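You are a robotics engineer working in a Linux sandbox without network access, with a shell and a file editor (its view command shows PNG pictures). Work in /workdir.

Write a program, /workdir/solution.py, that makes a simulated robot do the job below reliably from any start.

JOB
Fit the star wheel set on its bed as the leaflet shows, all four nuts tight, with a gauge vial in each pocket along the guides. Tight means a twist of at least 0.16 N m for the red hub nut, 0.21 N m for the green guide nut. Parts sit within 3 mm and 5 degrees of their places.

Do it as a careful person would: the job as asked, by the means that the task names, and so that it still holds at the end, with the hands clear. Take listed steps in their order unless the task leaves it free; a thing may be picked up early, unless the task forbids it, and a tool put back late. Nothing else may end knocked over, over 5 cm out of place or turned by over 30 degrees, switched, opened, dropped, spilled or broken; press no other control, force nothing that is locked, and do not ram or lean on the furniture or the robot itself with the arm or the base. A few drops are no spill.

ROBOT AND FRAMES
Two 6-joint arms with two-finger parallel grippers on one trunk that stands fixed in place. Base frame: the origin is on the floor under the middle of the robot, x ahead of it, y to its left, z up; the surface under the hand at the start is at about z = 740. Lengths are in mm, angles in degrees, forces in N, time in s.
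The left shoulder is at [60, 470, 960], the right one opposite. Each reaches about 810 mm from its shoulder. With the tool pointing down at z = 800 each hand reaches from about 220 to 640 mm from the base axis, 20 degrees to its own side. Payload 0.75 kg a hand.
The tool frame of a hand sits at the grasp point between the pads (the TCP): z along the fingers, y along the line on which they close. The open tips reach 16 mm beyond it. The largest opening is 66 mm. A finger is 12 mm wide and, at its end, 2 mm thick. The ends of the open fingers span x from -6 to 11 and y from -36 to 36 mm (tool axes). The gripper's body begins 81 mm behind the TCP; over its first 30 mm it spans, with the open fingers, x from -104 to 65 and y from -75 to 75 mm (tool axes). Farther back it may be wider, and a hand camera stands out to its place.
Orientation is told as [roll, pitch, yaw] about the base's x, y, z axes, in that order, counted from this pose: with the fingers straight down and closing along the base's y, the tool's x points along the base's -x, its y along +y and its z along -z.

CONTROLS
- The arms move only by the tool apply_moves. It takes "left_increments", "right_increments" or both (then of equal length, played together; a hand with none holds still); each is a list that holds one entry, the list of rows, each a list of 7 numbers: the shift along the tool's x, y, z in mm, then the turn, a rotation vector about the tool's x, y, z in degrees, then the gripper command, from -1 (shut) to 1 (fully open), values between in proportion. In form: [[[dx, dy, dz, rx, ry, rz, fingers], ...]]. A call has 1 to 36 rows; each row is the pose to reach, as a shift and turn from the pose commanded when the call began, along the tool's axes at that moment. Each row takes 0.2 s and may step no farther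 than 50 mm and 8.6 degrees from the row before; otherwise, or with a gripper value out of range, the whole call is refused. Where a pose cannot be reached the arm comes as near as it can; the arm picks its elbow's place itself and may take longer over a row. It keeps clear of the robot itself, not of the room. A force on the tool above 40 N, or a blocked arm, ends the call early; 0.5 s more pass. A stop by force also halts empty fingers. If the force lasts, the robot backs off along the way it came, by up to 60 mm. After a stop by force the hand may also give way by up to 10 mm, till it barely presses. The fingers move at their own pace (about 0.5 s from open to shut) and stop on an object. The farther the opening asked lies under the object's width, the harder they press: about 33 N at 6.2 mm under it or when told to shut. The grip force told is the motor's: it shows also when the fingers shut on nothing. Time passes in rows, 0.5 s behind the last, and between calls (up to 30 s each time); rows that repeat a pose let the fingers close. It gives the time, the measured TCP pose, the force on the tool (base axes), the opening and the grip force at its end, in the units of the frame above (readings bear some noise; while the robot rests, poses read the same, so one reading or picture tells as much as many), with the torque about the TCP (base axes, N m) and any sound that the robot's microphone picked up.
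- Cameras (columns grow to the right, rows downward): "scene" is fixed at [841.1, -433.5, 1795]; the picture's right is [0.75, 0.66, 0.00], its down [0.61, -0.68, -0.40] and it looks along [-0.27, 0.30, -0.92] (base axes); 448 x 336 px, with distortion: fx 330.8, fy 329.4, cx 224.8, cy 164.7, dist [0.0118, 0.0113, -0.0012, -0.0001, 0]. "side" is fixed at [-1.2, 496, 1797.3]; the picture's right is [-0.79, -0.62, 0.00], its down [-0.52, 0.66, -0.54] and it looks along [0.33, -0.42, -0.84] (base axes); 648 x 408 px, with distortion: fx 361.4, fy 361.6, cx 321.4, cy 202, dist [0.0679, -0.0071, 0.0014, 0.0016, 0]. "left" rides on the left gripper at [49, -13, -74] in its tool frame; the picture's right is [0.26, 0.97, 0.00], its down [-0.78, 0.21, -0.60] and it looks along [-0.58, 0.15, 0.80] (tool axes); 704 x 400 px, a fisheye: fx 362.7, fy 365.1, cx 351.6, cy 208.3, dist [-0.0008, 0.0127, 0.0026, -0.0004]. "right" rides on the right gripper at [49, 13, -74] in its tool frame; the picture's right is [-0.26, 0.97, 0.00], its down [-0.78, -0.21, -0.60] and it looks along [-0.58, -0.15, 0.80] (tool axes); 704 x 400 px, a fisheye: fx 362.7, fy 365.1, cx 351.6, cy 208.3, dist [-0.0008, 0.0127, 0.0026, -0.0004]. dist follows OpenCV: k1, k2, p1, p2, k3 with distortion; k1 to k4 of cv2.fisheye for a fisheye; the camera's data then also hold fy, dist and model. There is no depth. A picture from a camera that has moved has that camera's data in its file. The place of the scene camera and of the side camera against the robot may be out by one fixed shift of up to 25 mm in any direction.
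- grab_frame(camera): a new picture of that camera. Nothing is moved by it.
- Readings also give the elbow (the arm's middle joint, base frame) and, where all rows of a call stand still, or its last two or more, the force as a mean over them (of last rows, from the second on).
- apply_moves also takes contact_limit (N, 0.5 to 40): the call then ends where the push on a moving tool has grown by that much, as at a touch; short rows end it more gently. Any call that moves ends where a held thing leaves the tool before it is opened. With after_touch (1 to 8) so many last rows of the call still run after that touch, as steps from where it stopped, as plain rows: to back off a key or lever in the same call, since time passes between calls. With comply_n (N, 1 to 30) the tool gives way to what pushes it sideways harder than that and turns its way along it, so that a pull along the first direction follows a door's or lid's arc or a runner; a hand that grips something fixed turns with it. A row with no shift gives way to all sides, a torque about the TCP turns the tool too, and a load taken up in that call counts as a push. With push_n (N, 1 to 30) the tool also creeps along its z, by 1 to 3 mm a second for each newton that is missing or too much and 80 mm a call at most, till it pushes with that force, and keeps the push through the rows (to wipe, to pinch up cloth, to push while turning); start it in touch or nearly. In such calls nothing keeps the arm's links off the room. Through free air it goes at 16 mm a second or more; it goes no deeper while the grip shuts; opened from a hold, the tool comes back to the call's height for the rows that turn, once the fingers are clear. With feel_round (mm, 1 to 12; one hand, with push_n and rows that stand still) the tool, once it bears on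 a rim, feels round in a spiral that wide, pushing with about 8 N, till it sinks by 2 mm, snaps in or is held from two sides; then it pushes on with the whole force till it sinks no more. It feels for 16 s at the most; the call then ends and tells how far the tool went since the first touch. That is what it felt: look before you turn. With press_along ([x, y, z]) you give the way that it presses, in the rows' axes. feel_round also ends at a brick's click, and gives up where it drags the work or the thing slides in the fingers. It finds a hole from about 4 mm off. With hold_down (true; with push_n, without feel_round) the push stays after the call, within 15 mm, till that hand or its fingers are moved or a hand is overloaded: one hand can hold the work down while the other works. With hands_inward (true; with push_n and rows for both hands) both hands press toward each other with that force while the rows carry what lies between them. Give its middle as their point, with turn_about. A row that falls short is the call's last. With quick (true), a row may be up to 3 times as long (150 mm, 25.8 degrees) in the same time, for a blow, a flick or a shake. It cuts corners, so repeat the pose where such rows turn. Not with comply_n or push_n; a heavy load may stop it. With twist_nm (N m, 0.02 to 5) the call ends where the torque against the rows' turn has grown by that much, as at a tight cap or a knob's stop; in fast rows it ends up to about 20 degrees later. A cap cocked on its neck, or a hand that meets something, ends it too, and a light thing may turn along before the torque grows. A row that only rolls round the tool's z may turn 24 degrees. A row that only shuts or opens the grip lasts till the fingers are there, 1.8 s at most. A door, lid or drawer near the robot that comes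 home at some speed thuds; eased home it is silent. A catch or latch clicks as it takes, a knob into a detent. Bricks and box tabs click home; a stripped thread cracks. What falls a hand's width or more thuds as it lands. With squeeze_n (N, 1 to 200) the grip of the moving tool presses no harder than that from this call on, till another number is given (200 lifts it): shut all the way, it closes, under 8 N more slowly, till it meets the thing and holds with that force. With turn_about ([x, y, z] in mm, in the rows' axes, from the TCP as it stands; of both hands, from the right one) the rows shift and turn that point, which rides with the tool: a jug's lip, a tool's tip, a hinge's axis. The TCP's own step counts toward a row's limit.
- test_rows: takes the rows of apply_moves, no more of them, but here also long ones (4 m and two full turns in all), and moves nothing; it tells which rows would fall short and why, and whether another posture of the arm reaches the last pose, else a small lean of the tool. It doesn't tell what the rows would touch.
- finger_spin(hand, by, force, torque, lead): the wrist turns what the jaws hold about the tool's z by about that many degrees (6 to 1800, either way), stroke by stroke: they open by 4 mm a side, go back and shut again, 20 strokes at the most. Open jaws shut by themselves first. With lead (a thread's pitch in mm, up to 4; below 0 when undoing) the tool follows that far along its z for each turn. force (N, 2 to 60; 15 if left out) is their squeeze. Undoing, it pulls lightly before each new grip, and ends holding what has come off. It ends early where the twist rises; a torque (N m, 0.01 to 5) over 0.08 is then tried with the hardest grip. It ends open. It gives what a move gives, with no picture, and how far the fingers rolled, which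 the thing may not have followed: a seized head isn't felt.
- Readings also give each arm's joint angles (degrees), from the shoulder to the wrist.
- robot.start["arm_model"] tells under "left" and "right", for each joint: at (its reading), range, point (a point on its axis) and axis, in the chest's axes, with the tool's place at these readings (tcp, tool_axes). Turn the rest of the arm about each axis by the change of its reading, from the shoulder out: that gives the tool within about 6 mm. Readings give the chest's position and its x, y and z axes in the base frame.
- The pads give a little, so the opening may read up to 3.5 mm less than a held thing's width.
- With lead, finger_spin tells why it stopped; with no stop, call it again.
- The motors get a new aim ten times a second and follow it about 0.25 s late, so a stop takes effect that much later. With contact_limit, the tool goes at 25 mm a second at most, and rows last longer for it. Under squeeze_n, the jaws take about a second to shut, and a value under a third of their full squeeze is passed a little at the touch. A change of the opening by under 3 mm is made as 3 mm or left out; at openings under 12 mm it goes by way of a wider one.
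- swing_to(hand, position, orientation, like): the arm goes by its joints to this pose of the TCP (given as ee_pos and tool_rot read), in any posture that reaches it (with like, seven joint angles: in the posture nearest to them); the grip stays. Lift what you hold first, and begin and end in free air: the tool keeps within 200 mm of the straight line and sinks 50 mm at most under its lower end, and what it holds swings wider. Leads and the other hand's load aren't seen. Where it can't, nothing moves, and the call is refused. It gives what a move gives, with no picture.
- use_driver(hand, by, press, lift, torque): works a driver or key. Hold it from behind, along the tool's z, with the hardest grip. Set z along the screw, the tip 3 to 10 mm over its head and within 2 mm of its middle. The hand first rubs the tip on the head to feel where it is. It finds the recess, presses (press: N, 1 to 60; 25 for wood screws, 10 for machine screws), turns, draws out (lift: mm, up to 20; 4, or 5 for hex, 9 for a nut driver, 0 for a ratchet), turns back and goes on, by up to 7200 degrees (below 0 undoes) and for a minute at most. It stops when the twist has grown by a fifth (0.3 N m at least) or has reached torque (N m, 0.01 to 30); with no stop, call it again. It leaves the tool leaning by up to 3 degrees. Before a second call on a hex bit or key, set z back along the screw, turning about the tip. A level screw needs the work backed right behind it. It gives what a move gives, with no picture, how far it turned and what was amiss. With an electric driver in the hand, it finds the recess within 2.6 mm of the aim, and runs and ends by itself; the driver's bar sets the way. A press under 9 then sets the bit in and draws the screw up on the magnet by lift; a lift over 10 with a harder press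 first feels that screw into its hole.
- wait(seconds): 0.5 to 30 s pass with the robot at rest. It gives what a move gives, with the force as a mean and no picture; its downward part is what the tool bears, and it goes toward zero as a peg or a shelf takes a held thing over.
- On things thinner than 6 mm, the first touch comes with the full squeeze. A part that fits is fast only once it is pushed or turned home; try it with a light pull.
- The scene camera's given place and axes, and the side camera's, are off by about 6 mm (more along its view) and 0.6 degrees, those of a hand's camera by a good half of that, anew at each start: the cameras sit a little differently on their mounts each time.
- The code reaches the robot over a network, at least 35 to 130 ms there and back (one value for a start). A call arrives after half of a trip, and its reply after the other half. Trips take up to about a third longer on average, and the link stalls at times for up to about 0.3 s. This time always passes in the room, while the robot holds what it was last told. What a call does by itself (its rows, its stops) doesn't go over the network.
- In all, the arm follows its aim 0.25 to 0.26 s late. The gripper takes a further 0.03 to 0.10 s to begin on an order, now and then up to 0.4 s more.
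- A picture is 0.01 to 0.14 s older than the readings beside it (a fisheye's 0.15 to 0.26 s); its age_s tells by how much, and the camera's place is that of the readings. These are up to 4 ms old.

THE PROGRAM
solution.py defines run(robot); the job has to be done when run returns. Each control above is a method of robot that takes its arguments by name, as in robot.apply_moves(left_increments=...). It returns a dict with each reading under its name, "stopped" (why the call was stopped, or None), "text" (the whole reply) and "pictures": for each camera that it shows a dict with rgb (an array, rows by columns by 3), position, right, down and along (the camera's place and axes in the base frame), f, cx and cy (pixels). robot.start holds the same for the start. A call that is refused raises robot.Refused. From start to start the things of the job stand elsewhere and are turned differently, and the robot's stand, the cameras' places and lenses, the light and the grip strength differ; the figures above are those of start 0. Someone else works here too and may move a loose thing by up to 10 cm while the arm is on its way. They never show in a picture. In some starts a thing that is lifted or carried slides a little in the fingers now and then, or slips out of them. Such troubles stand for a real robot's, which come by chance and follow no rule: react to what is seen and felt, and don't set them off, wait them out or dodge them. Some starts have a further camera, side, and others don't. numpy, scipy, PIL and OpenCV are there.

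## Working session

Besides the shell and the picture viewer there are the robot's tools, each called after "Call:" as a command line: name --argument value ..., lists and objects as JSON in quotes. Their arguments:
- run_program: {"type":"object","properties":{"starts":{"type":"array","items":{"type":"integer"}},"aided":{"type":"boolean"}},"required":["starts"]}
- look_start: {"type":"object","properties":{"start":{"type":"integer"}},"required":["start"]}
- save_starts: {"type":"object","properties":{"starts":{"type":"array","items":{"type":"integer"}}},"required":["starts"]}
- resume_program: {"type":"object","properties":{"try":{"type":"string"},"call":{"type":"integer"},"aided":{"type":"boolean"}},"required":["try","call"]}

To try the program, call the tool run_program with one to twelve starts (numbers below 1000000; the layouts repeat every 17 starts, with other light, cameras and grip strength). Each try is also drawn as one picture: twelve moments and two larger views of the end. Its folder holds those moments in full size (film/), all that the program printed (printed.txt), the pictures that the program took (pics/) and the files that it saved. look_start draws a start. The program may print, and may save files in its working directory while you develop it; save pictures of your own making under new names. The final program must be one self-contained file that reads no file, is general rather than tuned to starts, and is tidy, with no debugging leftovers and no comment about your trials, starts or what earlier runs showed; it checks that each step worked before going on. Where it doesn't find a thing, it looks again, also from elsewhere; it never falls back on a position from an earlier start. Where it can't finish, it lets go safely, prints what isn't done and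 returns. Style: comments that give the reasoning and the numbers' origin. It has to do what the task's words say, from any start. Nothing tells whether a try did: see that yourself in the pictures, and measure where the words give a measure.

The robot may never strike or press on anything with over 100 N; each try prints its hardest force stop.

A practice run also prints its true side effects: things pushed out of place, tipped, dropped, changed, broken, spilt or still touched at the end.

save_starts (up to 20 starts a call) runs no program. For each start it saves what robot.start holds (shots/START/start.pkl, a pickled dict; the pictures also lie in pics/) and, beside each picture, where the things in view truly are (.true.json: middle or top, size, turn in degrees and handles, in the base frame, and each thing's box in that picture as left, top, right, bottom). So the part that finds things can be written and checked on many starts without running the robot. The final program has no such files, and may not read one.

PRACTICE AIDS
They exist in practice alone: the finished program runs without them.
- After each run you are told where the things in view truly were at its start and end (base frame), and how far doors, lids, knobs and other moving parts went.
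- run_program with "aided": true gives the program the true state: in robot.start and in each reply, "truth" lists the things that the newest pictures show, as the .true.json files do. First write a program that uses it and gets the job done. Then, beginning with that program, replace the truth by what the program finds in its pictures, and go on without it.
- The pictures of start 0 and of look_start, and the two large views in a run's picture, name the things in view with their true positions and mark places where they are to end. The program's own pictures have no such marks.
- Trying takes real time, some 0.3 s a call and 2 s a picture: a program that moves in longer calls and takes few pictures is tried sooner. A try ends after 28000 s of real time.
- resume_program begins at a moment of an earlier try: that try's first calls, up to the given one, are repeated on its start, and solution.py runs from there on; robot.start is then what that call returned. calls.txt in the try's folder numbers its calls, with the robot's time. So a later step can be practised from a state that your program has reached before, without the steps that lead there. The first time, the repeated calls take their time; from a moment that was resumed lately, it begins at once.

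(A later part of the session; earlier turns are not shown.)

```bash
cd /workdir && cat src/45_kinematics.py src/50_belief.py src/60_arm.py
```

```text
# ---------------------------------------------------------------------------------------------
# An arm's links, from robot.start["arm_model"].  Its six angles are those of the waist, the
# shoulder, the elbow, the forearm's roll, the wrist's bend and the wrist's roll.
# ---------------------------------------------------------------------------------------------

UPPER_ARM = np.array([59.55, 0.0, 300.0])
FOREARM, HAND = 300.0, 199.74
LOWEST, HIGHEST = np.array([-175, -104, 2, -175, -105, -175.0]), np.array([175, 70, 178, 175, 126, 175.0])
# As read.  Stretched out, the arm sags beyond the command; with the elbow under 23 degrees the shoulder sticks.
NEAREST, FARTHEST = LOWEST + (0, 0, 21, 0, 0, 0), HIGHEST + (0, 0.35, 0, 0, 0, 0)


def links(angles):
    """The joints' points and axes, and the tool's pose, all from the shoulder."""
    waist = about(2, angles[0])
    elbow = waist @ about(1, angles[1]) @ UPPER_ARM
    forearm = waist @ about(1, angles[1] + angles[2] - 90)
    wrist = elbow + FOREARM * forearm[:, 0]
    rolled = forearm @ about(0, angles[3])
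    hand = rolled @ about(1, angles[4]) @ about(0, angles[5])
    return (np.array([0 * Z, 0 * Z, elbow, wrist, wrist, wrist]),
            np.array([Z, waist[:, 1], waist[:, 1], forearm[:, 0], rolled[:, 1], hand[:, 0]]),
            pose(wrist + HAND * hand[:, 0], hand @ about(1, 90)))


def rates(angles, point):
    """How a point on the tool shifts and turns for a degree of each joint (6 x 6)."""
    points, axes, _ = links(angles)
    return np.c_[np.radians(np.cross(axes, point - points)), axes].T


def angles_for(tools, roll=0.0):
    """The angles that put the tool at each pose, elbow up; not numbers where it is too far.

    Of the wrist's two ways there, it is the one whose forearm is rolled nearer to roll.
    """
    wrist = tools[..., :3, 3] - HAND * tools[..., :3, 2]
    span, upper = np.linalg.norm(wrist, axis=-1), length(UPPER_ARM)
    span = np.where((span > 150) & (span < upper + FOREARM), span, np.nan)
    crank = math.atan2(UPPER_ARM[0], UPPER_ARM[2])
    lift = np.arccos((span ** 2 + upper ** 2 - FOREARM ** 2) / (2 * upper * span)) + np.arcsin(wrist[..., 2] / span)
    bend = np.arccos((span ** 2 - upper ** 2 - FOREARM ** 2) / (2 * upper * FOREARM))
    waist, dip = np.arctan2(wrist[..., 1], wrist[..., 0]), bend - lift
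    ahead = np.stack([np.cos(waist) * np.cos(dip), np.sin(waist) * np.cos(dip), -np.sin(dip)], -1)
    aside = np.stack([-np.sin(waist), np.cos(waist), 0 * waist], -1)
    rest = np.stack([ahead, aside, np.cross(ahead, aside)], -2) @ tools[..., :3, :3] @ about(1, -90)
    side = np.where(rest[..., 1, 0] * np.sin(np.radians(roll)) >= rest[..., 2, 0] * np.cos(np.radians(roll)), 1, -1)
    return np.degrees(np.stack([waist, np.pi / 2 - crank - lift, bend + crank,
                                np.arctan2(side * rest[..., 1, 0], -side * rest[..., 2, 0]),
                                side * np.arccos(np.clip(rest[..., 0, 0], -1, 1)),
                                np.arctan2(side * rest[..., 0, 1], side * rest[..., 0, 2])], -1))


def tool_axes(azimuth, lean):
    """The fingers point along azimuth, lean away from straight down, and close level."""
    return about(2, azimuth) @ about(1, -lean) @ TOOL_DOWN


def azimuth_of(tool):
    return wrap(bearing(tool[:3, 1]) - 90)


def tool_for(point, target, azimuth, lean):
    """The pose that puts a point of the tool on a target."""
    return pose(target, tool_axes(azimuth, lean)) @ pose(np.negative(point))


# ---------------------------------------------------------------------------------------------
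# What is believed: a tree of frames (arms, cameras, bed, parts) under one Kalman filter.  The
# joints read some degrees off, so every sighting corrects the arm as well as the thing seen.
# ---------------------------------------------------------------------------------------------

class Belief:
    # No sighting is better than the shapes are known: mm, then degrees.
    FLOOR = np.array([0.1, 0.1, 0.1, 0.05, 0.05, 0.05])

    def __init__(self):
        self.frames = []
        self.cover = np.zeros((0, 0))  # the covariance of all frames' errors, six numbers each

    def enrol(self, frame):
        self.frames.append(frame)
        self.cover = np.pad(self.cover, (0, 6))
        return slice(len(self.cover) - 6, len(self.cover))

    def slopes(self, camera, thing):
        """How each error of the belief shows in the thing's pose as the camera sees it."""
        slopes, place = np.zeros((6, len(self.cover))), thing.pose()
        for frame, sign in ((thing, 1), (camera, -1)):
            while frame:
                slopes[:, frame.slot] += sign * frame.effect(place)
                frame = frame.parent
        return slopes

    def root(self, slopes, depth):
        """The root of a sighting's covariance; the sighting itself may be off by the shift depth."""
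        return np.linalg.cholesky(slopes @ self.cover @ slopes.T + np.diag(self.FLOOR ** 2) + np.pad(np.outer(depth, depth), (0, 3)))

    def adopt(self, found, slopes, root):
        gain = np.linalg.solve(root, slopes @ self.cover).T
        self.cover = self.cover - gain @ (np.eye(6) - np.linalg.inv(found.information)) @ gain.T
        change = gain @ found.state
        for frame in self.frames:
            frame.correct(change[frame.slot])


class Frame:
    """A pose on a parent frame (None: the room), unsure by sigma along and about its own axes."""

    def __init__(self, belief, parent, local, sigma):
        self.belief, self.slot = belief, belief.enrol(self)
        self.parent, self.local = parent, local
        self.doubt(sigma, kept=0)

    def pose(self):
        return self.parent.pose() @ self.local if self.parent else self.local

    def put(self, parent, place):
        """Hangs the frame on another parent, without any doubt; place is its pose in the room."""
        self.parent, self.local = parent, inverse(parent.pose()) @ place if parent else place
        self.doubt(np.zeros(6), kept=0)

    def doubt(self, sigma, kept=1.0, pivot=np.eye(4)):
        """Keeps this share of the frame's error so far, and adds one about a pose on the frame."""
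        cover, root = self.belief.cover, leverage(pivot) * sigma
        cover[self.slot] *= kept
        cover[:, self.slot] *= kept
        cover[self.slot, self.slot] += root @ root.T

    def sigma(self):
        return np.sqrt(np.diag(self.belief.cover)[self.slot])

    def effect(self, place):
        """How this frame's error shifts and turns a pose that rides on it, in that pose's axes."""
        return leverage(inverse(place) @ self.pose())

    def correct(self, error):
        self.local = self.local @ nudge(error)


class Joints(Frame):
    """An arm's links.  Their error is the six amounts by which the joints read too little."""

    def __init__(self, belief, base, sigma):
        self.read, self.offsets = np.zeros(6), np.zeros(6)
        super().__init__(belief, base, None, sigma)

    def pose(self, read=None):
        return self.parent.pose() @ links((self.read if read is None else read) + self.offsets)[2]

    def effect(self, place):
        place = inverse(self.parent.pose()) @ place
        return np.kron(np.eye(2), place[:3, :3].T) @ rates(self.read + self.offsets, place[:3, 3])

    def correct(self, error):
        self.offsets = self.offsets + error


# ---------------------------------------------------------------------------------------------
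# Moving an arm.  Goals are joint readings, so that each joint's friction can be allowed for.
# ---------------------------------------------------------------------------------------------

OPEN = 66.0


class Trouble(Exception):
    """A step has not come off."""


@contextmanager
def reported():
    """A trouble ends the block and is printed."""
    try:
        yield
    except Trouble as trouble:
        print(trouble)


def lags(read):
    """Command less reading at which each joint comes to rest after turning down, and after turning up.

    Measured on the arms: a part for bare friction, and one for each 100 mm of the weight's lever.
    """
    points, axes, tool = links(read)
    levers = (np.cross((points[3] + tool[:3, 3]) / 2 - points, -Z) * axes).sum(1) / 100
    return (np.array([[-0.16, -0.23, -0.5, -0.15, -0.25, -0.2], [0.16, 0.43, 0.17, 0.15, 0.3, 0.2]])
            - levers * np.array([[0, 0.48, 0.11, 1.1, 0.4, 0], [0, 0.13, 0, 1.1, 0.3, 0]]))


def spaced(corners, most):
    """The readings from the first corner on through the others, in steps of at most these angles."""
    path = []
    for first, last in zip(corners, corners[1:]):
        path += list(np.linspace(first, last, 2 + int(np.abs((last - first) / most).max()))[1:])
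    return path


def laden_path(first, last):
    """Through the straight wrist, the robot keeps to a path of rows only if the bend alone changes."""
    middle = (first + last) / 2
    flip = [np.r_[middle[:4], side * 12 * np.sign(last[4]), middle[5]] for side in (-1, 1) if first[4] * last[4] < 0]
    return spaced([first, *flip, last], (2.5, 3, 4, 12, 8.2, 12))


class Arm:
    SHORT = np.array([0.06, 0.25, 0.28, 0.1, 0.17, 0.15])  # this far short of its lag, no joint stirs
    SLACK = np.array([0.01, 0.06, 0.04, 0.1, 0.05, 0.1])  # smaller turns aren't tried
    # What the offsets don't explain; it changes over about 20 degrees of joint travel.
    WANDER = np.array([0.6, 0.6, 0.6, 0.2, 0.2, 0.2])

    def __init__(self, robot, belief, side):
        self.robot, self.side = robot, side
        self.sign = 1 if side == "left" else -1
        self.signs = np.array([-1, 1, 1, -1, 1, -1]) if side == "left" else np.ones(6)
        self.shoulder = pose((60, 470 * self.sign, 960))
        self.base = Frame(belief, None, self.shoulder, (4, 4, 2, 0.4, 0.4, 0.2))
        self.joints = Joints(belief, self.base, (1.1, 0.5, 0.6, 3.2, 2, 3.5))
        self.tool = Frame(belief, self.joints, pose(), self.WANDER)
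        self.held = None
        self.take(robot.start)
        mount = inverse(self.shoulder @ links(self.read)[2]) @ View(robot.start["pictures"][side]).told
        self.camera = Frame(belief, self.tool, mount, (3.5, 3.5, 5, 0.35, 0.35, 0.35))
        self.command, self.grip = self.read, OPEN
        self.in_step = False  # whether self.command is what the robot counts rows from

    @property
    def read(self):
        return self.joints.read

    def take(self, reply):
        """Notes a reply's readings."""
        reading = {key[len(self.side) + 1:]: value for key, value in reply.items() if key.startswith(self.side + "_")}
        self.opening, self.force, self.torque = reading["width"], np.array(reading["wrist_force"]), np.array(reading["torque"])
        # The angles are told to a tenth of a degree, a millimetre at the hand; the pose is finer.
        angles = np.delete(reading["joint angles"], 2) * self.signs
        tool = links(angles)[2]
        told = inverse(self.shoulder) @ pose(reading["ee_pos"], Rotation.from_euler("xyz", reading["tool_rot"], degrees=True).as_matrix() @ TOOL_DOWN)
        angles = angles + np.linalg.lstsq(np.vstack([rates(angles, tool[:3, 3]), np.eye(6)]), np.r_[gap(told, tool), np.zeros(6)], rcond=None)[0]
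        kept = math.exp(-np.abs(angles - self.read).max() / 20)
        self.tool.local = nudge(kept * gap(self.tool.local, pose()))
        self.tool.doubt(self.WANDER * math.sqrt(1 - kept ** 2), kept)
        self.joints.read = angles
        # Sent to its end with a part, the shoulder may stick short of it; the other joints then make up for that.
        if not self.held:
            self.farthest = FARTHEST.copy()
        elif self.command[1] > HIGHEST[1] - 0.1:
            self.farthest[1] = angles[1]

    def tool_at(self, read):
        return self.joints.pose(read) @ self.tool.local

    def azimuth_to(self, point):
        return bearing(point - self.shoulder[:3, 3])

    def reading_for(self, tools, roll=0.0):
        """The joint readings at which the tool truly has these poses; not numbers where it can't."""
        angles = angles_for(inverse(self.base.pose()) @ tools @ inverse(self.tool.local), roll)
        widest = np.abs(tools[..., 1, :3] @ HAND_CORNERS.T + tools[..., 1, 3:]).max(-1, keepdims=True)
        return np.where(widest < WALLS - 15, angles - self.joints.offsets, np.nan)

    def solve(self, goal, seed, point=(0, 0, 0), sideways=0.2, upward=1.0, lean=1.0, swivel=1.0, shoulder=20.0):
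        """The readings near seed that bring the tool nearest to a pose.

        The numbers tell which misses count alike: a point of the tool lying sideways or upward of
        its goal, the tool's lean, its other turns, and the shoulder's turn from the seed.
        """
        weights = np.kron(np.eye(2), about(2, -azimuth_of(goal))) / np.array([[sideways, sideways, upward, swivel, lean, swivel]]).T
        stay = 1 / np.array([20, shoulder, 20, 20, 20, 20])
        base = self.base.pose()
        goal, read = goal @ pose(point), seed.copy()
        for _ in range(12):
            now = self.tool_at(read) @ pose(point)
            slopes = np.kron(np.eye(2), base[:3, :3]) @ rates(read + self.joints.offsets, moved(inverse(base), now[:3, 3]))
            limits = np.clip(NEAREST - read, -10, -1e-6), np.clip(self.farthest - read, 0, 10)
            step = lsq_linear(np.vstack([weights @ slopes, np.diag(stay)]),
                              np.r_[weights @ gap(goal, now), (seed - read) * stay], limits, method="bvls").x
            read = read + step
            if np.abs(step).max() < 0.01:
                break
        return read

    def path(self, *goals, step=12.0, start=None):
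        """Readings along straight lines through these poses, or as near to them as the arm gets."""
        path = [self.read if start is None else start]
        for first, last in zip((self.tool_at(path[0]), *goals), goals):
            way = gap(last, first)
            count = 1 + int(max(length(way[:3]) / step, length(way[3:]) / 5))
            for k in range(count):
                path.append(self.solve(between(first, last, (k + 1) / count), path[-1]))
        # Stretched out, a short step takes long turns, and the joints would not keep pace.
        return spaced(path, (3, 2, 4, 10, 6, 10))

    def commands(self, path, fine=False):
        """The commands that take the joints along a path of readings."""
        at, command, commands = self.read, self.command, []
        for goal in path:
            down, up = lags(goal)
            moving, rising = np.abs(goal - at) > self.SLACK, goal > at
            verge = np.where(rising, up - self.SHORT, down + self.SHORT)
            lag = np.where(rising, up, down)
            if fine:  # not to overshoot; but a joint that has stuck at some lag needs that again
                stuck = np.clip(self.command - self.read, down - 0.5, up + 0.5)
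                lag = np.where(rising, np.maximum(verge, stuck), np.minimum(verge, stuck))
            # A shoulder or elbow that turns back would start late, and the hand would dip.
            late = moving & (np.sign(goal - at) * (at + verge - command) > 0.4)
            if late[1:3].any() and np.abs(goal - at)[1:3].max() > 0.5:
                commands.append(np.where(late, at + verge, command))
            command = np.where(moving, goal + lag, command)
            at = np.where(moving, goal, at)
            commands.append(command)
        return list(np.clip(commands, LOWEST + 0.05, HIGHEST - 0.05))

    def _call(self, control, **arguments):
        self.in_step = False
        try:
            reply = control(**arguments)
        except self.robot.Refused as refusal:
            raise Trouble(f"the {self.side} arm cannot go there: {refusal}") from refusal
        self.take(reply)
        self.in_step = not reply["stopped"] and "out of reach" not in reply["text"]
        if reply["stopped"]:
            raise Trouble(f"the {self.side} arm was stopped: {reply['stopped']}")

    def _swing(self, command):
        tool = self.shoulder @ links(command)[2]
        rot = Rotation.from_matrix(tool[:3, :3] @ TOOL_DOWN).as_euler("xyz", degrees=True)
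        self.command = command
        self._call(self.robot.swing_to, hand=self.side, position=tool[:3, 3].tolist(), orientation=rot.tolist(),
                   like=np.insert(command * self.signs, 2, 0).tolist())

    def swing(self, goal):
        """Goes to these readings by the joints."""
        self._swing(self.commands([goal])[-1])

    def carry(self, goal):
        """Goes to these readings by the joints, in short rows: a swing may not flip a laden wrist."""
        for _ in range(4):
            self.follow(laden_path(self.read, goal))
            if np.abs(self.read - goal).max() < 25 and length(gap(links(goal)[2], links(self.read)[2])[:3]) < 15:
                return
            self.in_step = False
        raise Trouble(f"the {self.side} arm keeps taking another posture")

    def at_ease(self):
        """The command at which no joint is near to stirring."""
        return np.clip(self.read + lags(self.read).mean(0), LOWEST + 0.05, HIGHEST - 0.05)

    def resume(self):
        """After a stop the robot counts rows from a pose of its own; this gives it a known one."""
        if not self.in_step:
            self._swing(self.at_ease())

    def play(self, commands, **limits):
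        """Runs through joint commands, one row each unless that would be too long a step."""
        queue = list(commands)
        while queue:
            back, rows, row = inverse(links(self.command)[2]), [], np.zeros(6)
            while queue and len(rows) < 36:
                command = queue[0]
                # A row may step 50 mm and 8.6 degrees.
                for count in range(1, 100):
                    partway = self.command + (command - self.command) / count
                    step = gap(back @ links(partway)[2], pose()) - row
                    if length(step[:3]) < 40 and length(step[3:]) < 8.4 and np.abs(partway - self.command).max() < 18:
                        break
                if count == 1:
                    queue.pop(0)
                self.command, row = partway, row + step
                rows.append([*row.tolist(), float(np.clip(2 * self.grip / OPEN - 1, -1, 1))])
            self._call(self.robot.apply_moves, **{self.side + "_increments": [rows]}, **limits)
            if queue:
                self.resume()

    def follow(self, path, fine=False):
        self.resume()
        self.play(self.commands(path, fine))

    def glide(self, *goals, step=12.0, fine=False):
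        """Goes along straight lines through these poses."""
        path = self.path(*goals, step=step)
        self.follow(path, fine)
        # A push is aimed up to 18 mm beyond what it meets.
        if length((self.tool_at(path[-1]) - self.tool.pose())[:3, 3]) > 30:
            raise Trouble(f"the {self.side} arm has fallen short")

    def trim(self, goal, point, within=0.4, tries=5):
        """Brings a point of the tool over its goal, sparing the shoulder, which moves in jerks."""
        for _ in range(tries):
            miss = moved(goal, point) - moved(self.tool.pose(), point)
            if length(miss[:2]) < within and abs(miss[2]) < 1.5:
                return
            self.follow([self.solve(goal, self.read, point, sideways=0.1, lean=0.7, swivel=0.3, shoulder=0.15)], fine=True)

    def set_grip(self, opening, **limits):
        self.resume()
        self.grip = opening
        self.play([self.command] * 2, **limits)

    def holds(self):
        """Whether the shut fingers still have their part between them."""
        return self.opening > self.held.kind.width / 2

    def rest(self, seconds=0.5):
        self.take(self.robot.wait(seconds=seconds))

    def look(self):
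        """A picture, taken once the arm has settled, since it is older than the readings."""
        self.rest()
        view = View(self.robot.grab_frame(camera=self.side)["pictures"][self.side])
        view.blind = finger_mask(view, inverse(self.camera.local), self.opening)
        return view
```

```bash
cd /workdir && cat src/70_world.py src/75_room.py src/80_plans.py src/85_seats.py
```

```text
# ---------------------------------------------------------------------------------------------
# The things on the table, and keeping track of them.
# ---------------------------------------------------------------------------------------------

# period: the turn after which a part looks the same (0: round).  The fingers take it where it is
# width wide, with their pads at the height grip and their tips no lower than floor.
Kind = namedtuple("Kind", "name shape count height radius period width grip floor")
KINDS = {kind.name: kind for kind in (
    Kind("bed", BED, 1, SHAFT_TOP, 166, 360, 0, 0, 0),
    Kind("guide", GUIDE, 2, 10, 100, 360, 26, 0, 1.8),
    Kind("wheel", WHEEL, 2, 22, 64, 90, 44, 0, 12.3),
    Kind("vial", VIAL, 4, 62, 15, 0, 19.6, 58, 52.5),
    Kind("red nut", RED_NUT, 1, 26, 21.5, 60, 37, 18, 0),
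    Kind("green nut", GREEN_NUT, 3, 26, 14.7, 60, 25, 20, 0),
    Kind("spacer", SPACER, 3, 12, 10, 0, 20, 10.5, 2.3),
    Kind("collar", COLLAR, 1, 12, 21, 0, 42, 0, 2.3))}


def unsure(kind, sigma):
    """A round part's turn about its axis can't be seen, and so isn't doubted."""
    return np.array(sigma) * [1, 1, 1, 1, 1, 1 if kind.period else 0.01]


class Thing(Frame):
    def __init__(self, belief, kind):
        super().__init__(belief, None, pose(), np.zeros(6))
        self.kind, self.shape = kind, kind.shape
        self.seat = None  # until it is fitted
        self.source = None  # the tool's pose when it took this part from the table
        self.share = 0.0  # the most of its contour that has lain on edges since then

    def middle(self):
        return moved(self.pose(), self.shape.edges[:, :3].mean(0))

    def is_upset(self):
        return tilt_of(self.pose()) > 30

    def stir(self, sigma):
        """Adds a doubt along and about the room's axes."""
        self.doubt(sigma if self.is_upset() else unsure(self.kind, sigma), pivot=pose(axes=self.pose()[:3, :3].T))


class World:
    def __init__(self, robot):
        self.robot, self.belief = robot, Belief()
        self.arms = [Arm(robot, self.belief, side) for side in ("left", "right")]
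        self.things = []  # those whose place is known
        self.missing = [Thing(self.belief, kind) for kind in KINDS.values() for _ in range(kind.count)]
        self.bed = self.missing[0]
        self.area = None  # the outline of where the set was found: there is table for sure

    def enter(self, thing, parent, place, sigma):
        thing.put(parent, place)
        thing.stir(sigma)
        if thing in self.missing:
            self.missing.remove(thing)
            self.things.append(thing)

    def lose(self, thing):
        """The thing keeps its last place, for the search to begin at."""
        thing.put(None, thing.pose())
        thing.seat = None
        if thing in self.things:
            self.things.remove(thing)
            self.missing.append(thing)

    def nearest_arm(self, point):
        return min(self.arms, key=lambda arm: length(arm.shoulder[:2, 3] - point[:2]))

    def stack(self):
        return [self.bed] + [thing for thing in self.things if thing.seat]

    def loose(self):
        return [thing for thing in self.things if thing.parent is None and thing is not self.bed]

    def clutter(self, but=None):
        return Clutter([thing for thing in self.things if thing is not but])

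    def mark_area(self):
        points = np.vstack([moved(thing.pose(), thing.shape.edges[:, :3]) for thing in self.things])
        self.area = cv2.convexHull(points[:, :2].astype(np.float32))

    def on_table(self, points):
        return all(cv2.pointPolygonTest(self.area, point, False) >= 0 for point in points[:, :2].tolist())

    def spots(self, spacing):
        (x0, y0), (x1, y1) = self.area[:, 0].min(0), self.area[:, 0].max(0)
        return [(x, y) for x in np.arange(x0 + 20, x1, spacing) for y in np.arange(y0 + 20, y1, spacing)]

    def match(self, arm, view, thing, shape=None):
        """Fits a thing where it is believed to be.  Gives the fit, and the slopes and root to adopt it by."""
        back = inverse(arm.camera.pose())
        blockers = [(other.shape, back @ other.pose()) for other in self.things if other is not thing and shape is None]
        for hand in self.arms:
            if length((hand.tool.pose() - thing.pose())[:3, 3]) < (45 if hand is arm else 150) or thing is hand.held:
                # Outlines right beside the fingers are wanted: they tell how deep a part sits in them.
                view = view.whole if hand is arm else view
                blockers.append((Fingers(hand.opening), back @ hand.tool.pose()))
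        # Blur and glare move an outline by some 0.6 pixels, so a small thing's size tells its distance badly.
        sight = inverse(back @ thing.pose())[:3, 3]
        depth = 0 * Z if shape else sight * 0.6 * length(sight) / (view.focal[0] * thing.kind.radius)
        slopes = self.belief.slopes(arm.camera, thing)
        root = self.belief.root(slopes, depth)
        return fit(view, shape or thing.shape, back @ thing.pose(), root, blockers), slopes, root

    def observe(self, arm, view, thing, least=0.5, changes=(np.eye(4),), shape=None):
        """Corrects the belief by what a picture shows of a thing, which may have undergone one of some changes.

        Gives the share of its contour that lies on edges: 0 if under least, None if it is out of view.
        """
        start, best, share = thing.local, None, None
        for change in changes:
            thing.local = start @ change
            found, *terms = self.match(arm, view, thing, shape)
            if found:
                share = share or 0.0
                # 22 is what six standard normal numbers' squares exceed once in a thousand times.
                if found.support.mean() > max(least, share) and found.state @ found.state < 22:
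                    best, share = (thing.local, found, *terms), found.support.mean()
        thing.local = best[0] if best else start
        if best:
            self.belief.adopt(*best[1:])
        return share

    def observe_anew(self, arm, view, thing, least, usual, changes, sigma, pivot=np.eye(4)):
        """Tries some changes only if less than the usual share fits, and takes one only if it does clearly better."""
        share = self.observe(arm, view, thing, least)
        if share is None or share > usual:
            return share
        cover = self.belief.cover.copy()
        thing.doubt(sigma, pivot=pivot)
        better = self.observe(arm, view, thing, max(0.5, least, share + 0.08), changes)
        if not better:
            self.belief.cover = cover
        return better or share

    def observe_turned(self, arm, view, thing, least=0.5):
        """Tries the turns that are easily mistaken: a nut's lobes, a wheel's hole and a guide's ends show little."""
        if thing.kind.name == "guide":
            changes = [upright(0, 0, 0, yaw) for yaw in range(-60, 61, 12)]
            return self.observe_anew(arm, view, thing, least, 0.78, changes, (1, 1, 0, 0, 0, 4))
        yaws = {60: (0, 20, -20), 90: (0, 45)}.get(thing.kind.period, (0,))
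        thing.doubt((0, 0, 0, 0, 0, 8 * (thing.kind.period == 60)))
        return self.observe(arm, view, thing, least, [upright(0, 0, 0, yaw) for yaw in yaws])

    def find_fingers(self, arm, view):
        """Sets the camera's mount right by the fingertips in a picture.

        Their edges lie close together and can be taken for each other, so the search begins from
        all sides in turn.  At the true place, some 97 % of their contour lies on edges.
        """
        told, fingers, shares = arm.camera.local, Fingers(arm.opening), {}
        for shift in sorted(product((0, -5, 5), repeat=3), key=length):
            arm.camera.local = told @ pose(shift)
            found = self.match(arm, view, arm.tool, fingers)[0]
            shares[shift] = found.support.mean() if found else 0
            if shares[shift] > 0.95:
                break
        arm.camera.local = told @ pose(max(shares, key=shares.get))
        if not self.observe(arm, view, arm.tool, 0.8, shape=fingers):
            arm.camera.local = told


# ---------------------------------------------------------------------------------------------
# Whether an arm has the reach, and its hand the room, for a pose.
# ---------------------------------------------------------------------------------------------

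def strain(read, leeway=0.0):
    """What speaks against these joint readings: about 1 is awkward, infinite is out of reach.

    With leeway the shoulder may fall short by that angle, which costs 2 mm of reach a degree.
    """
    waist, shoulder, elbow, forearm, bend, roll = np.moveaxis(read, -1, 0)
    out = UPPER_ARM[0] * np.cos(np.radians(shoulder)) + UPPER_ARM[2] * np.sin(np.radians(shoulder)) + FOREARM * np.sin(np.radians(shoulder + elbow))
    # The arm is straight at an elbow of 11 degrees and the wrist at a bend of 0: neither steers
    # well there.  Nearer than 230 mm to the waist's axis the hand comes close to the arm's foot,
    # and with the waist turned by 77 degrees the arm meets the trunk.
    possible = ((shoulder < FARTHEST[1] + leeway) & (elbow > 19) & (np.abs(bend) > 4) & (bend > -98) & (bend < 118)
                & (np.abs(forearm) < 160) & (np.abs(roll) < 160) & (out > 230) & (np.abs(waist) < 72))
    cost = (np.clip((shoulder - 62) / 6, 0, None) ** 2 + np.clip((30 - elbow) / 12, 0, None) ** 2
            + np.clip((20 - np.abs(bend)) / 12, 0, None) ** 2 + np.clip((np.abs(waist) - 62) / 8, 0, None) ** 2
            + (forearm / 110) ** 2 + (roll / 150) ** 2)
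    return np.where(possible, cost, np.inf)


def crust(low, high, spacing):
    """Points on the faces of a box."""
    lines = [np.linspace(a, b, math.ceil((b - a) / spacing) + 1) for a, b in zip(low, high)]
    points = np.stack(np.meshgrid(*lines), -1).reshape(-1, 3)
    return points[((points == low) | (points == high)).any(1)]


def hand_cloud(arm, opening):
    """Points on the hand, in the tool's frame, and how far each is to keep from other things."""
    fingers = []
    for side in (-1, 1):
        rings = finger_rings(opening, side)
        for first, last in zip(rings, rings[1:]):
            for ring in np.linspace(last, first, math.ceil((last[0, 2] - first[0, 2]) / 4), endpoint=False):
                fingers += [np.linspace(a, b, math.ceil(length(b - a) / 4), endpoint=False) for a, b in zip(ring, np.roll(ring, 1, 0))]
    fingers = np.vstack(fingers)
    camera = moved(arm.camera.local, crust((-8, -8, -15), (8, 8, 0), 4))
    body = np.vstack([crust((-35, -75, -115), (32, 75, -81), 8), crust((-104, -25, -130), (-35, 25, -81), 12),
                      crust((-33, -35, -230), (33, 35, -115), 12)])
    # The tips are steered by sight to a millimetre; the rest is known less well.
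    return (np.vstack([fingers, camera, body]),
            np.r_[np.interp(fingers[:, 2], (-60, 5), (2.5, 0.8)), np.full(len(camera), 2.5), np.full(len(body), 4.0)])


class Clutter:
    """What stands in the way: the table, the things given, and the leaflet behind the bed."""

    FAR = 30.0  # greater distances are of no interest

    def __init__(self, things):
        self.things = [(thing.kind, inverse(thing.pose())) for thing in things]

    def distance(self, points, more=(), table=True):
        """How far each point is from the nearest obstacle; more holds further kinds and poses."""
        distance = points[:, 2] - TABLE if table else np.full(len(points), self.FAR)
        for kind, back in self.things + [(kind, inverse(place)) for kind, place in more]:
            local = moved(back, points)
            if kind.name == "bed":
                x, y, z = (points - inverse(back)[:3, 3]).T
                distance = np.minimum(distance, np.max([175 - x, np.abs(y) - 235, z - 330], 0))
            near = (local[:, 2] < kind.height + self.FAR) & (np.hypot(local[:, 0], local[:, 1]) < kind.radius + self.FAR)
            if near.any():
                distance[near] = np.minimum(distance[near], kind.shape.distance(local[near]))
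        return distance

    def crowding(self, cloud, tools, more=()):
        """What speaks against the hand at these poses: 0 with room to spare, infinite without."""
        points, margins = cloud
        room = np.inf
        for tool in tools:
            placed = moved(tool, points)
            low = placed[:, 2] < TABLE + 105  # the tallest thing is the red nut on the shaft
            if low.any():
                room = min(room, (self.distance(placed[low], more) / margins[low]).min())
            if room < 1:
                return np.inf
        return 1.5 * max(0.0, 2.5 - room) ** 2


# ---------------------------------------------------------------------------------------------
# Planning how a part gets to its seat.  The bed lies at the end of both arms' reach, where the
# hand has to lean far, and a part keeps the lean it was taken with.  So it may have to be put
# down on the way, to be taken anew or by the other hand.
# ---------------------------------------------------------------------------------------------

# place: in the bed's frame.  The part is threaded on at the height entry above it, and may be let
# go from the height loose down.  It may go on askew by the angles in tilts.
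Seat = namedtuple("Seat", "name kind place entry loose tilts")

LEANS = (8, 18, 26, 32, 38, 44, 50, 54, 58, 62, 66)
# Against a part that lies on its side or its head; turned a quarter, the hand leans by -30 to 60 degrees.
UPSET_LEANS = (-120, -105, -90, -75, -60, 75, 90, 105, 120, 135, 150)
# Points of the pads to put on a part's middle.  Those at the very tips give reach, at a price.
PADS = (((3.3, 0, 10), 0.0), ((1, 0, 13.5), 1.5), ((0, 0, 15), 3.0), ((0, 0, 17), 7.0))
PAD = np.array(PADS[0][0])
GAPE = 13.0  # how much wider than a part the fingers open
CLEAR = TABLE + 105  # parts are carried with their undersides above this


def grasps(kind, upset):
    """The tool's poses in a part's frame, and their prices."""
    if kind.name == "guide":
        # Taken across its width, it hangs the worse the farther from its middle that is.
        bites = [(87 * heading(angle), angle + 90 * side, 3 * heading(angle)[1] ** 2, math.radians(side * angle % 90) * 87)
                 for size in range(20, 80, 8) for angle in (size, -size) for side in (1, -1)]
    else:
        # The pads lie flat on a nut when they point 30 degrees off a lobe; lying, it offers only the other way.
        phases = {90: range(0, 90, 15), 60: [0 if upset else 30]}.get(kind.period, [0])
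        bites = [(0 * Z, phase, 0, 0) for phase in phases]
    tools, prices = [], []
    for lean in LEANS + upset * UPSET_LEANS:
        for pad, price in PADS if abs(lean) >= 50 and (kind.width < 26 or upset) else PADS[:1]:
            lowest_corner = tool_axes(0, lean)[2] @ (np.array([FINGER[-1, 2], 0, FINGER[-1, 0]]) - pad)
            for spot, phase, more, behind in bites:
                tools.append(tool_for(pad, spot + max(kind.grip, kind.floor - lowest_corner) * Z, phase, lean))
                # The nearest hole behind the fingers tells how a guide lies; the camera sees 36 mm back.
                prices.append(price + more + min(1, (lean / 70) ** 2) + 2 * (behind * heading(lean)[0] > 36))
    return np.array(tools), np.array(prices)


def drawn_back(tools, by, up):
    return shifted(tools @ pose(-by * Z), up * Z)


def close_by(tools):
    return drawn_back(tools, 20, 8)


def afar(tools):
    """Where the hand looks at what it is to take: the camera sees little below the fingers' line."""
    return drawn_back(tools, 65, 14)


class Station:
    """A place to take or leave a part, with the cost for each arm, grasp and way it may lie."""

    def __init__(self, route, place, ways, prices=0.0, taking=True):
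        self.route, self.place, self.ways, self.taking = route, place, ways, taking
        places = place @ ways
        tools = places @ route.tools[:, None]
        over = shifted(tools, (CLEAR - places[:, 2, 3, None]) * Z)
        # The fingers are to point downward and to close level.
        prices = np.where((tools[..., 2, 2] < -0.1) & (np.abs(tools[..., 2, 1]) < 0.2), prices + 50 * tools[..., 2, 1] ** 2, np.inf)
        costs = []
        for arm in route.arms:
            read = arm.reading_for(tools)
            cost = strain(read, route.leeway)
            for other in (arm.reading_for(poses, read[..., 3]) for poses in ([over, afar(tools)] if taking else [over])):
                cost = np.where(other[..., 4] * read[..., 4] > 0, np.maximum(cost, strain(other, route.leeway)), np.inf)
            costs.append(cost + prices)
        self.costs = np.array(costs).reshape(-1, len(ways))  # a row for each arm and grasp: a hold
        self.costs += route.whim * route.dice.random(self.costs.shape)
        self.checked = np.zeros(self.costs.shape, bool)

    def best(self, hold):
        """The arm, the grasp and the way the part lies that suit a hold best."""
        arm, grasp = divmod(hold, len(self.route.tools))
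        return self.route.arms[arm], self.route.tools[grasp], self.ways[self.costs[hold].argmin()]

    def check(self, hold):
        """Adds the crowding to a hold's best way, which is slow; tells if that changed nothing."""
        way = self.costs[hold].argmin()
        if self.checked[hold, way]:
            return True
        arm, grasp, turned = self.best(hold)
        place = self.place @ turned
        tool = place @ grasp
        over = shifted(tool, (CLEAR - place[2, 3]) * Z)
        tools = [tool, between(tool, over, 0.2)]
        if self.taking:
            tools += [close_by(tool), drawn_back(tool, 42, 11), afar(tool), between(afar(tool), over, 0.3)]
        points, margins = self.route.clouds[arm]
        margins = margins * (1 - 0.6 * self.route.leeway)
        crowding = self.route.clutter.crowding((points, margins), tools, [(self.route.part.kind, place)])
        if self.taking and crowding < np.inf:
            # Another thing may stand between the camera and what the fingers are to close on.
            sight = np.linspace((close_by(tool) @ arm.camera.local)[:3, 3], moved(tool, PAD), 12)
            crowding += 2 * (self.route.clutter.distance(sight, table=False).min() < 4)
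        self.costs[hold, way] += crowding
        self.checked[hold, way] = True
        return crowding == 0


def turnings(period, step):
    """The turns that leave a part looking the same."""
    return np.array([upright(0, 0, 0, angle) for angle in np.arange(0, 360, period or step)])


def on_side(yaw, tilt=90):
    """The axes of a part that has tipped over this way."""
    return about(2, yaw) @ about(1, tilt)


def resting(kind, place):
    """The pose that a part takes when it is left on the table, on its foot or on its side."""
    axis = place[:3, 2]
    level_axis = Z if tilt_of(place) < 45 else unit(axis * (1, 1, 0))
    axes = Rotation.align_vectors(level_axis, axis)[0].as_matrix() @ place[:3, :3]
    return pose((*place[:2, 3], TABLE - (kind.shape.edges[:, :3] @ axes[2]).min()), axes)


class Route:
    """The cheapest way to a seat for a part that is loose or held; an upset part is only stood up.

    A whim shakes the costs by that much, so that what has failed is not tried in the same way again.
    """

    RELAY = 7.0  # the price of putting a part down once more

    def __init__(self, world, part, seat, whim=0):
        self.world, self.part, self.arms = world, part, world.arms
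        self.whim, self.dice = whim, np.random.default_rng(whim)
        self.clutter = world.clutter(part)
        self.clouds = {arm: hand_cloud(arm, part.kind.width + GAPE) for arm in self.arms}
        self.tools, prices = grasps(part.kind, part.is_upset())
        holders = [arm.held is part for arm in self.arms]
        # A part never sits in the fingers quite as planned, and is not to be put down for that.
        self.leeway = float(any(holders))
        if any(holders):
            self.tools, prices = np.r_[self.tools, [inverse(part.local)]], np.r_[prices, np.inf]
            self.origin = None
            self.in_hand = np.where(np.outer(holders, np.isinf(prices)), 0, np.inf).ravel()
        else:
            self.origin = Station(self, part.pose(), turnings(part.kind.period, 6))
        self.prices = np.tile(prices, len(self.arms)) + whim * self.dice.random(len(self.arms) * len(prices))
        turns, stands = turnings(part.kind.period, 15), [about(2, yaw) for yaw in range(0, part.kind.period or 1, 30)]
        if part.is_upset():
            self.goal = Station(self, pose(), np.vstack([place @ turns for place in self.free_places(stands)]))
            stands = [on_side(yaw) for yaw in range(0, 360, 45)]
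        else:
            self.goal = self.seat_station(seat)
        self.cost, self.hold, self.target = self.search([])
        if self.cost > self.RELAY:
            self.cost, self.hold, self.target = self.search([Station(self, place, turns) for place in self.free_places(stands)])

    def seat_station(self, seat):
        kind = seat.kind
        turns = turnings(0 if "nut" in kind.name else kind.period, 3)
        heights = np.linspace(0, seat.loose, 1 + math.ceil(seat.loose / 5))
        ways, prices = [], []
        for tilt in seat.tilts:
            # It tilts about the fingers' closing line, and that is the same for all its grasps.
            askew = pose(axes=turn(-tilt * heading(azimuth_of(self.tools[-1]) + 90)))
            for height in heights:
                ways += list(pose(height * Z) @ turns @ askew)
                prices += [0.12 * height + 0.3 * tilt] * len(turns)
        return Station(self, self.world.bed.pose() @ seat.place, np.array(ways), np.array(prices), taking=False)

    def free_places(self, stands):
        """For the part with each of these axes, among the spots where the set was found lying."""
        kind, places = self.part.kind, []
        for (x, y), axes in product(self.world.spots(70 if len(stands) > 2 else 45), stands):
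            place = resting(kind, pose((x, y, 0), axes))
            points = level(moved(place, kind.shape.edges[::12, :3])[:, :2], TABLE + 5)
            if self.world.on_table(points) and self.clutter.distance(points, table=False).min() > 18:
                places.append(place)
        return places

    def search(self, relays):
        """The cost, the first hold and the first station of the best route by up to two relays."""
        table = np.array([station.costs.min(1) for station in relays]).reshape(-1, len(self.prices))
        while True:
            # onward[k][hold]: what is left to pay with that hold and k relays.
            onward, steps = [self.goal.costs.min(1)], []
            for _ in range(2 if relays else 0):
                retaken = table + self.prices + onward[-1]
                left = table + retaken.min(1)[:, None] + self.RELAY
                steps.append((left, retaken))
                onward.append(left.min(0))
            totals = np.array(onward) + (self.origin.costs.min(1) + self.prices if self.origin else self.in_hand)
            count, first = np.unravel_index(totals.argmin(), totals.shape)
            if np.isinf(totals.min()):
                return np.inf, None, None
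            hold, stops, visited = first, [(self.origin, first)] if self.origin else [], []
            for left, retaken in steps[:count][::-1]:
                visited.append(left[:, hold].argmin())
                stops.append((relays[visited[-1]], hold))
                hold = retaken[visited[-1]].argmin()
                stops.append((relays[visited[-1]], hold))
            if all([station.check(hold) for station, hold in stops + [(self.goal, hold)]]):
                return totals.min(), first, relays[visited[0]] if visited else self.goal
            for k in visited:
                table[k] = relays[k].costs.min(1)


def seats():
    """The seats in the leaflet's order; within one of its steps the farthest comes first."""
    def seat(name, kind, at, z, top, loose=0, tilts=(0,)):
        return Seat(name, KINDS[kind], pose((*at[:2], z)), top - z, loose, tilts)

    hub, posts = 0 * Z, list(zip(("middle", "left", "right"), POSTS))
    return [
        seat("the collar", "collar", hub, 0, SHAFT_TOP, 10),
        seat("the lower guide", "guide", hub, 12, POST_TOP, 10),
        seat("the lower wheel", "wheel", hub, 12, SHAFT_TOP, 10),
        *(seat(f"the {name} spacer", "spacer", at, 22, POST_TOP, 33, (0, 4, 8, 12, 16)) for name, at in posts),
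        seat("the upper guide", "guide", hub, 34, POST_TOP, 10),
        seat("the upper wheel", "wheel", hub, 34, SHAFT_TOP, 5),
        *(seat(f"the {name} green nut", "green nut", at, 51.5, POST_TOP, 3, (0, 4, 8)) for name, at in posts),
        seat("the red nut", "red nut", hub, 64, SHAFT_TOP),
        *(seat(f"the vial at {angle} degrees", "vial", 58 * heading(angle), 0, 44, 17) for angle in (22.5, -22.5, 67.5, -67.5))]
```

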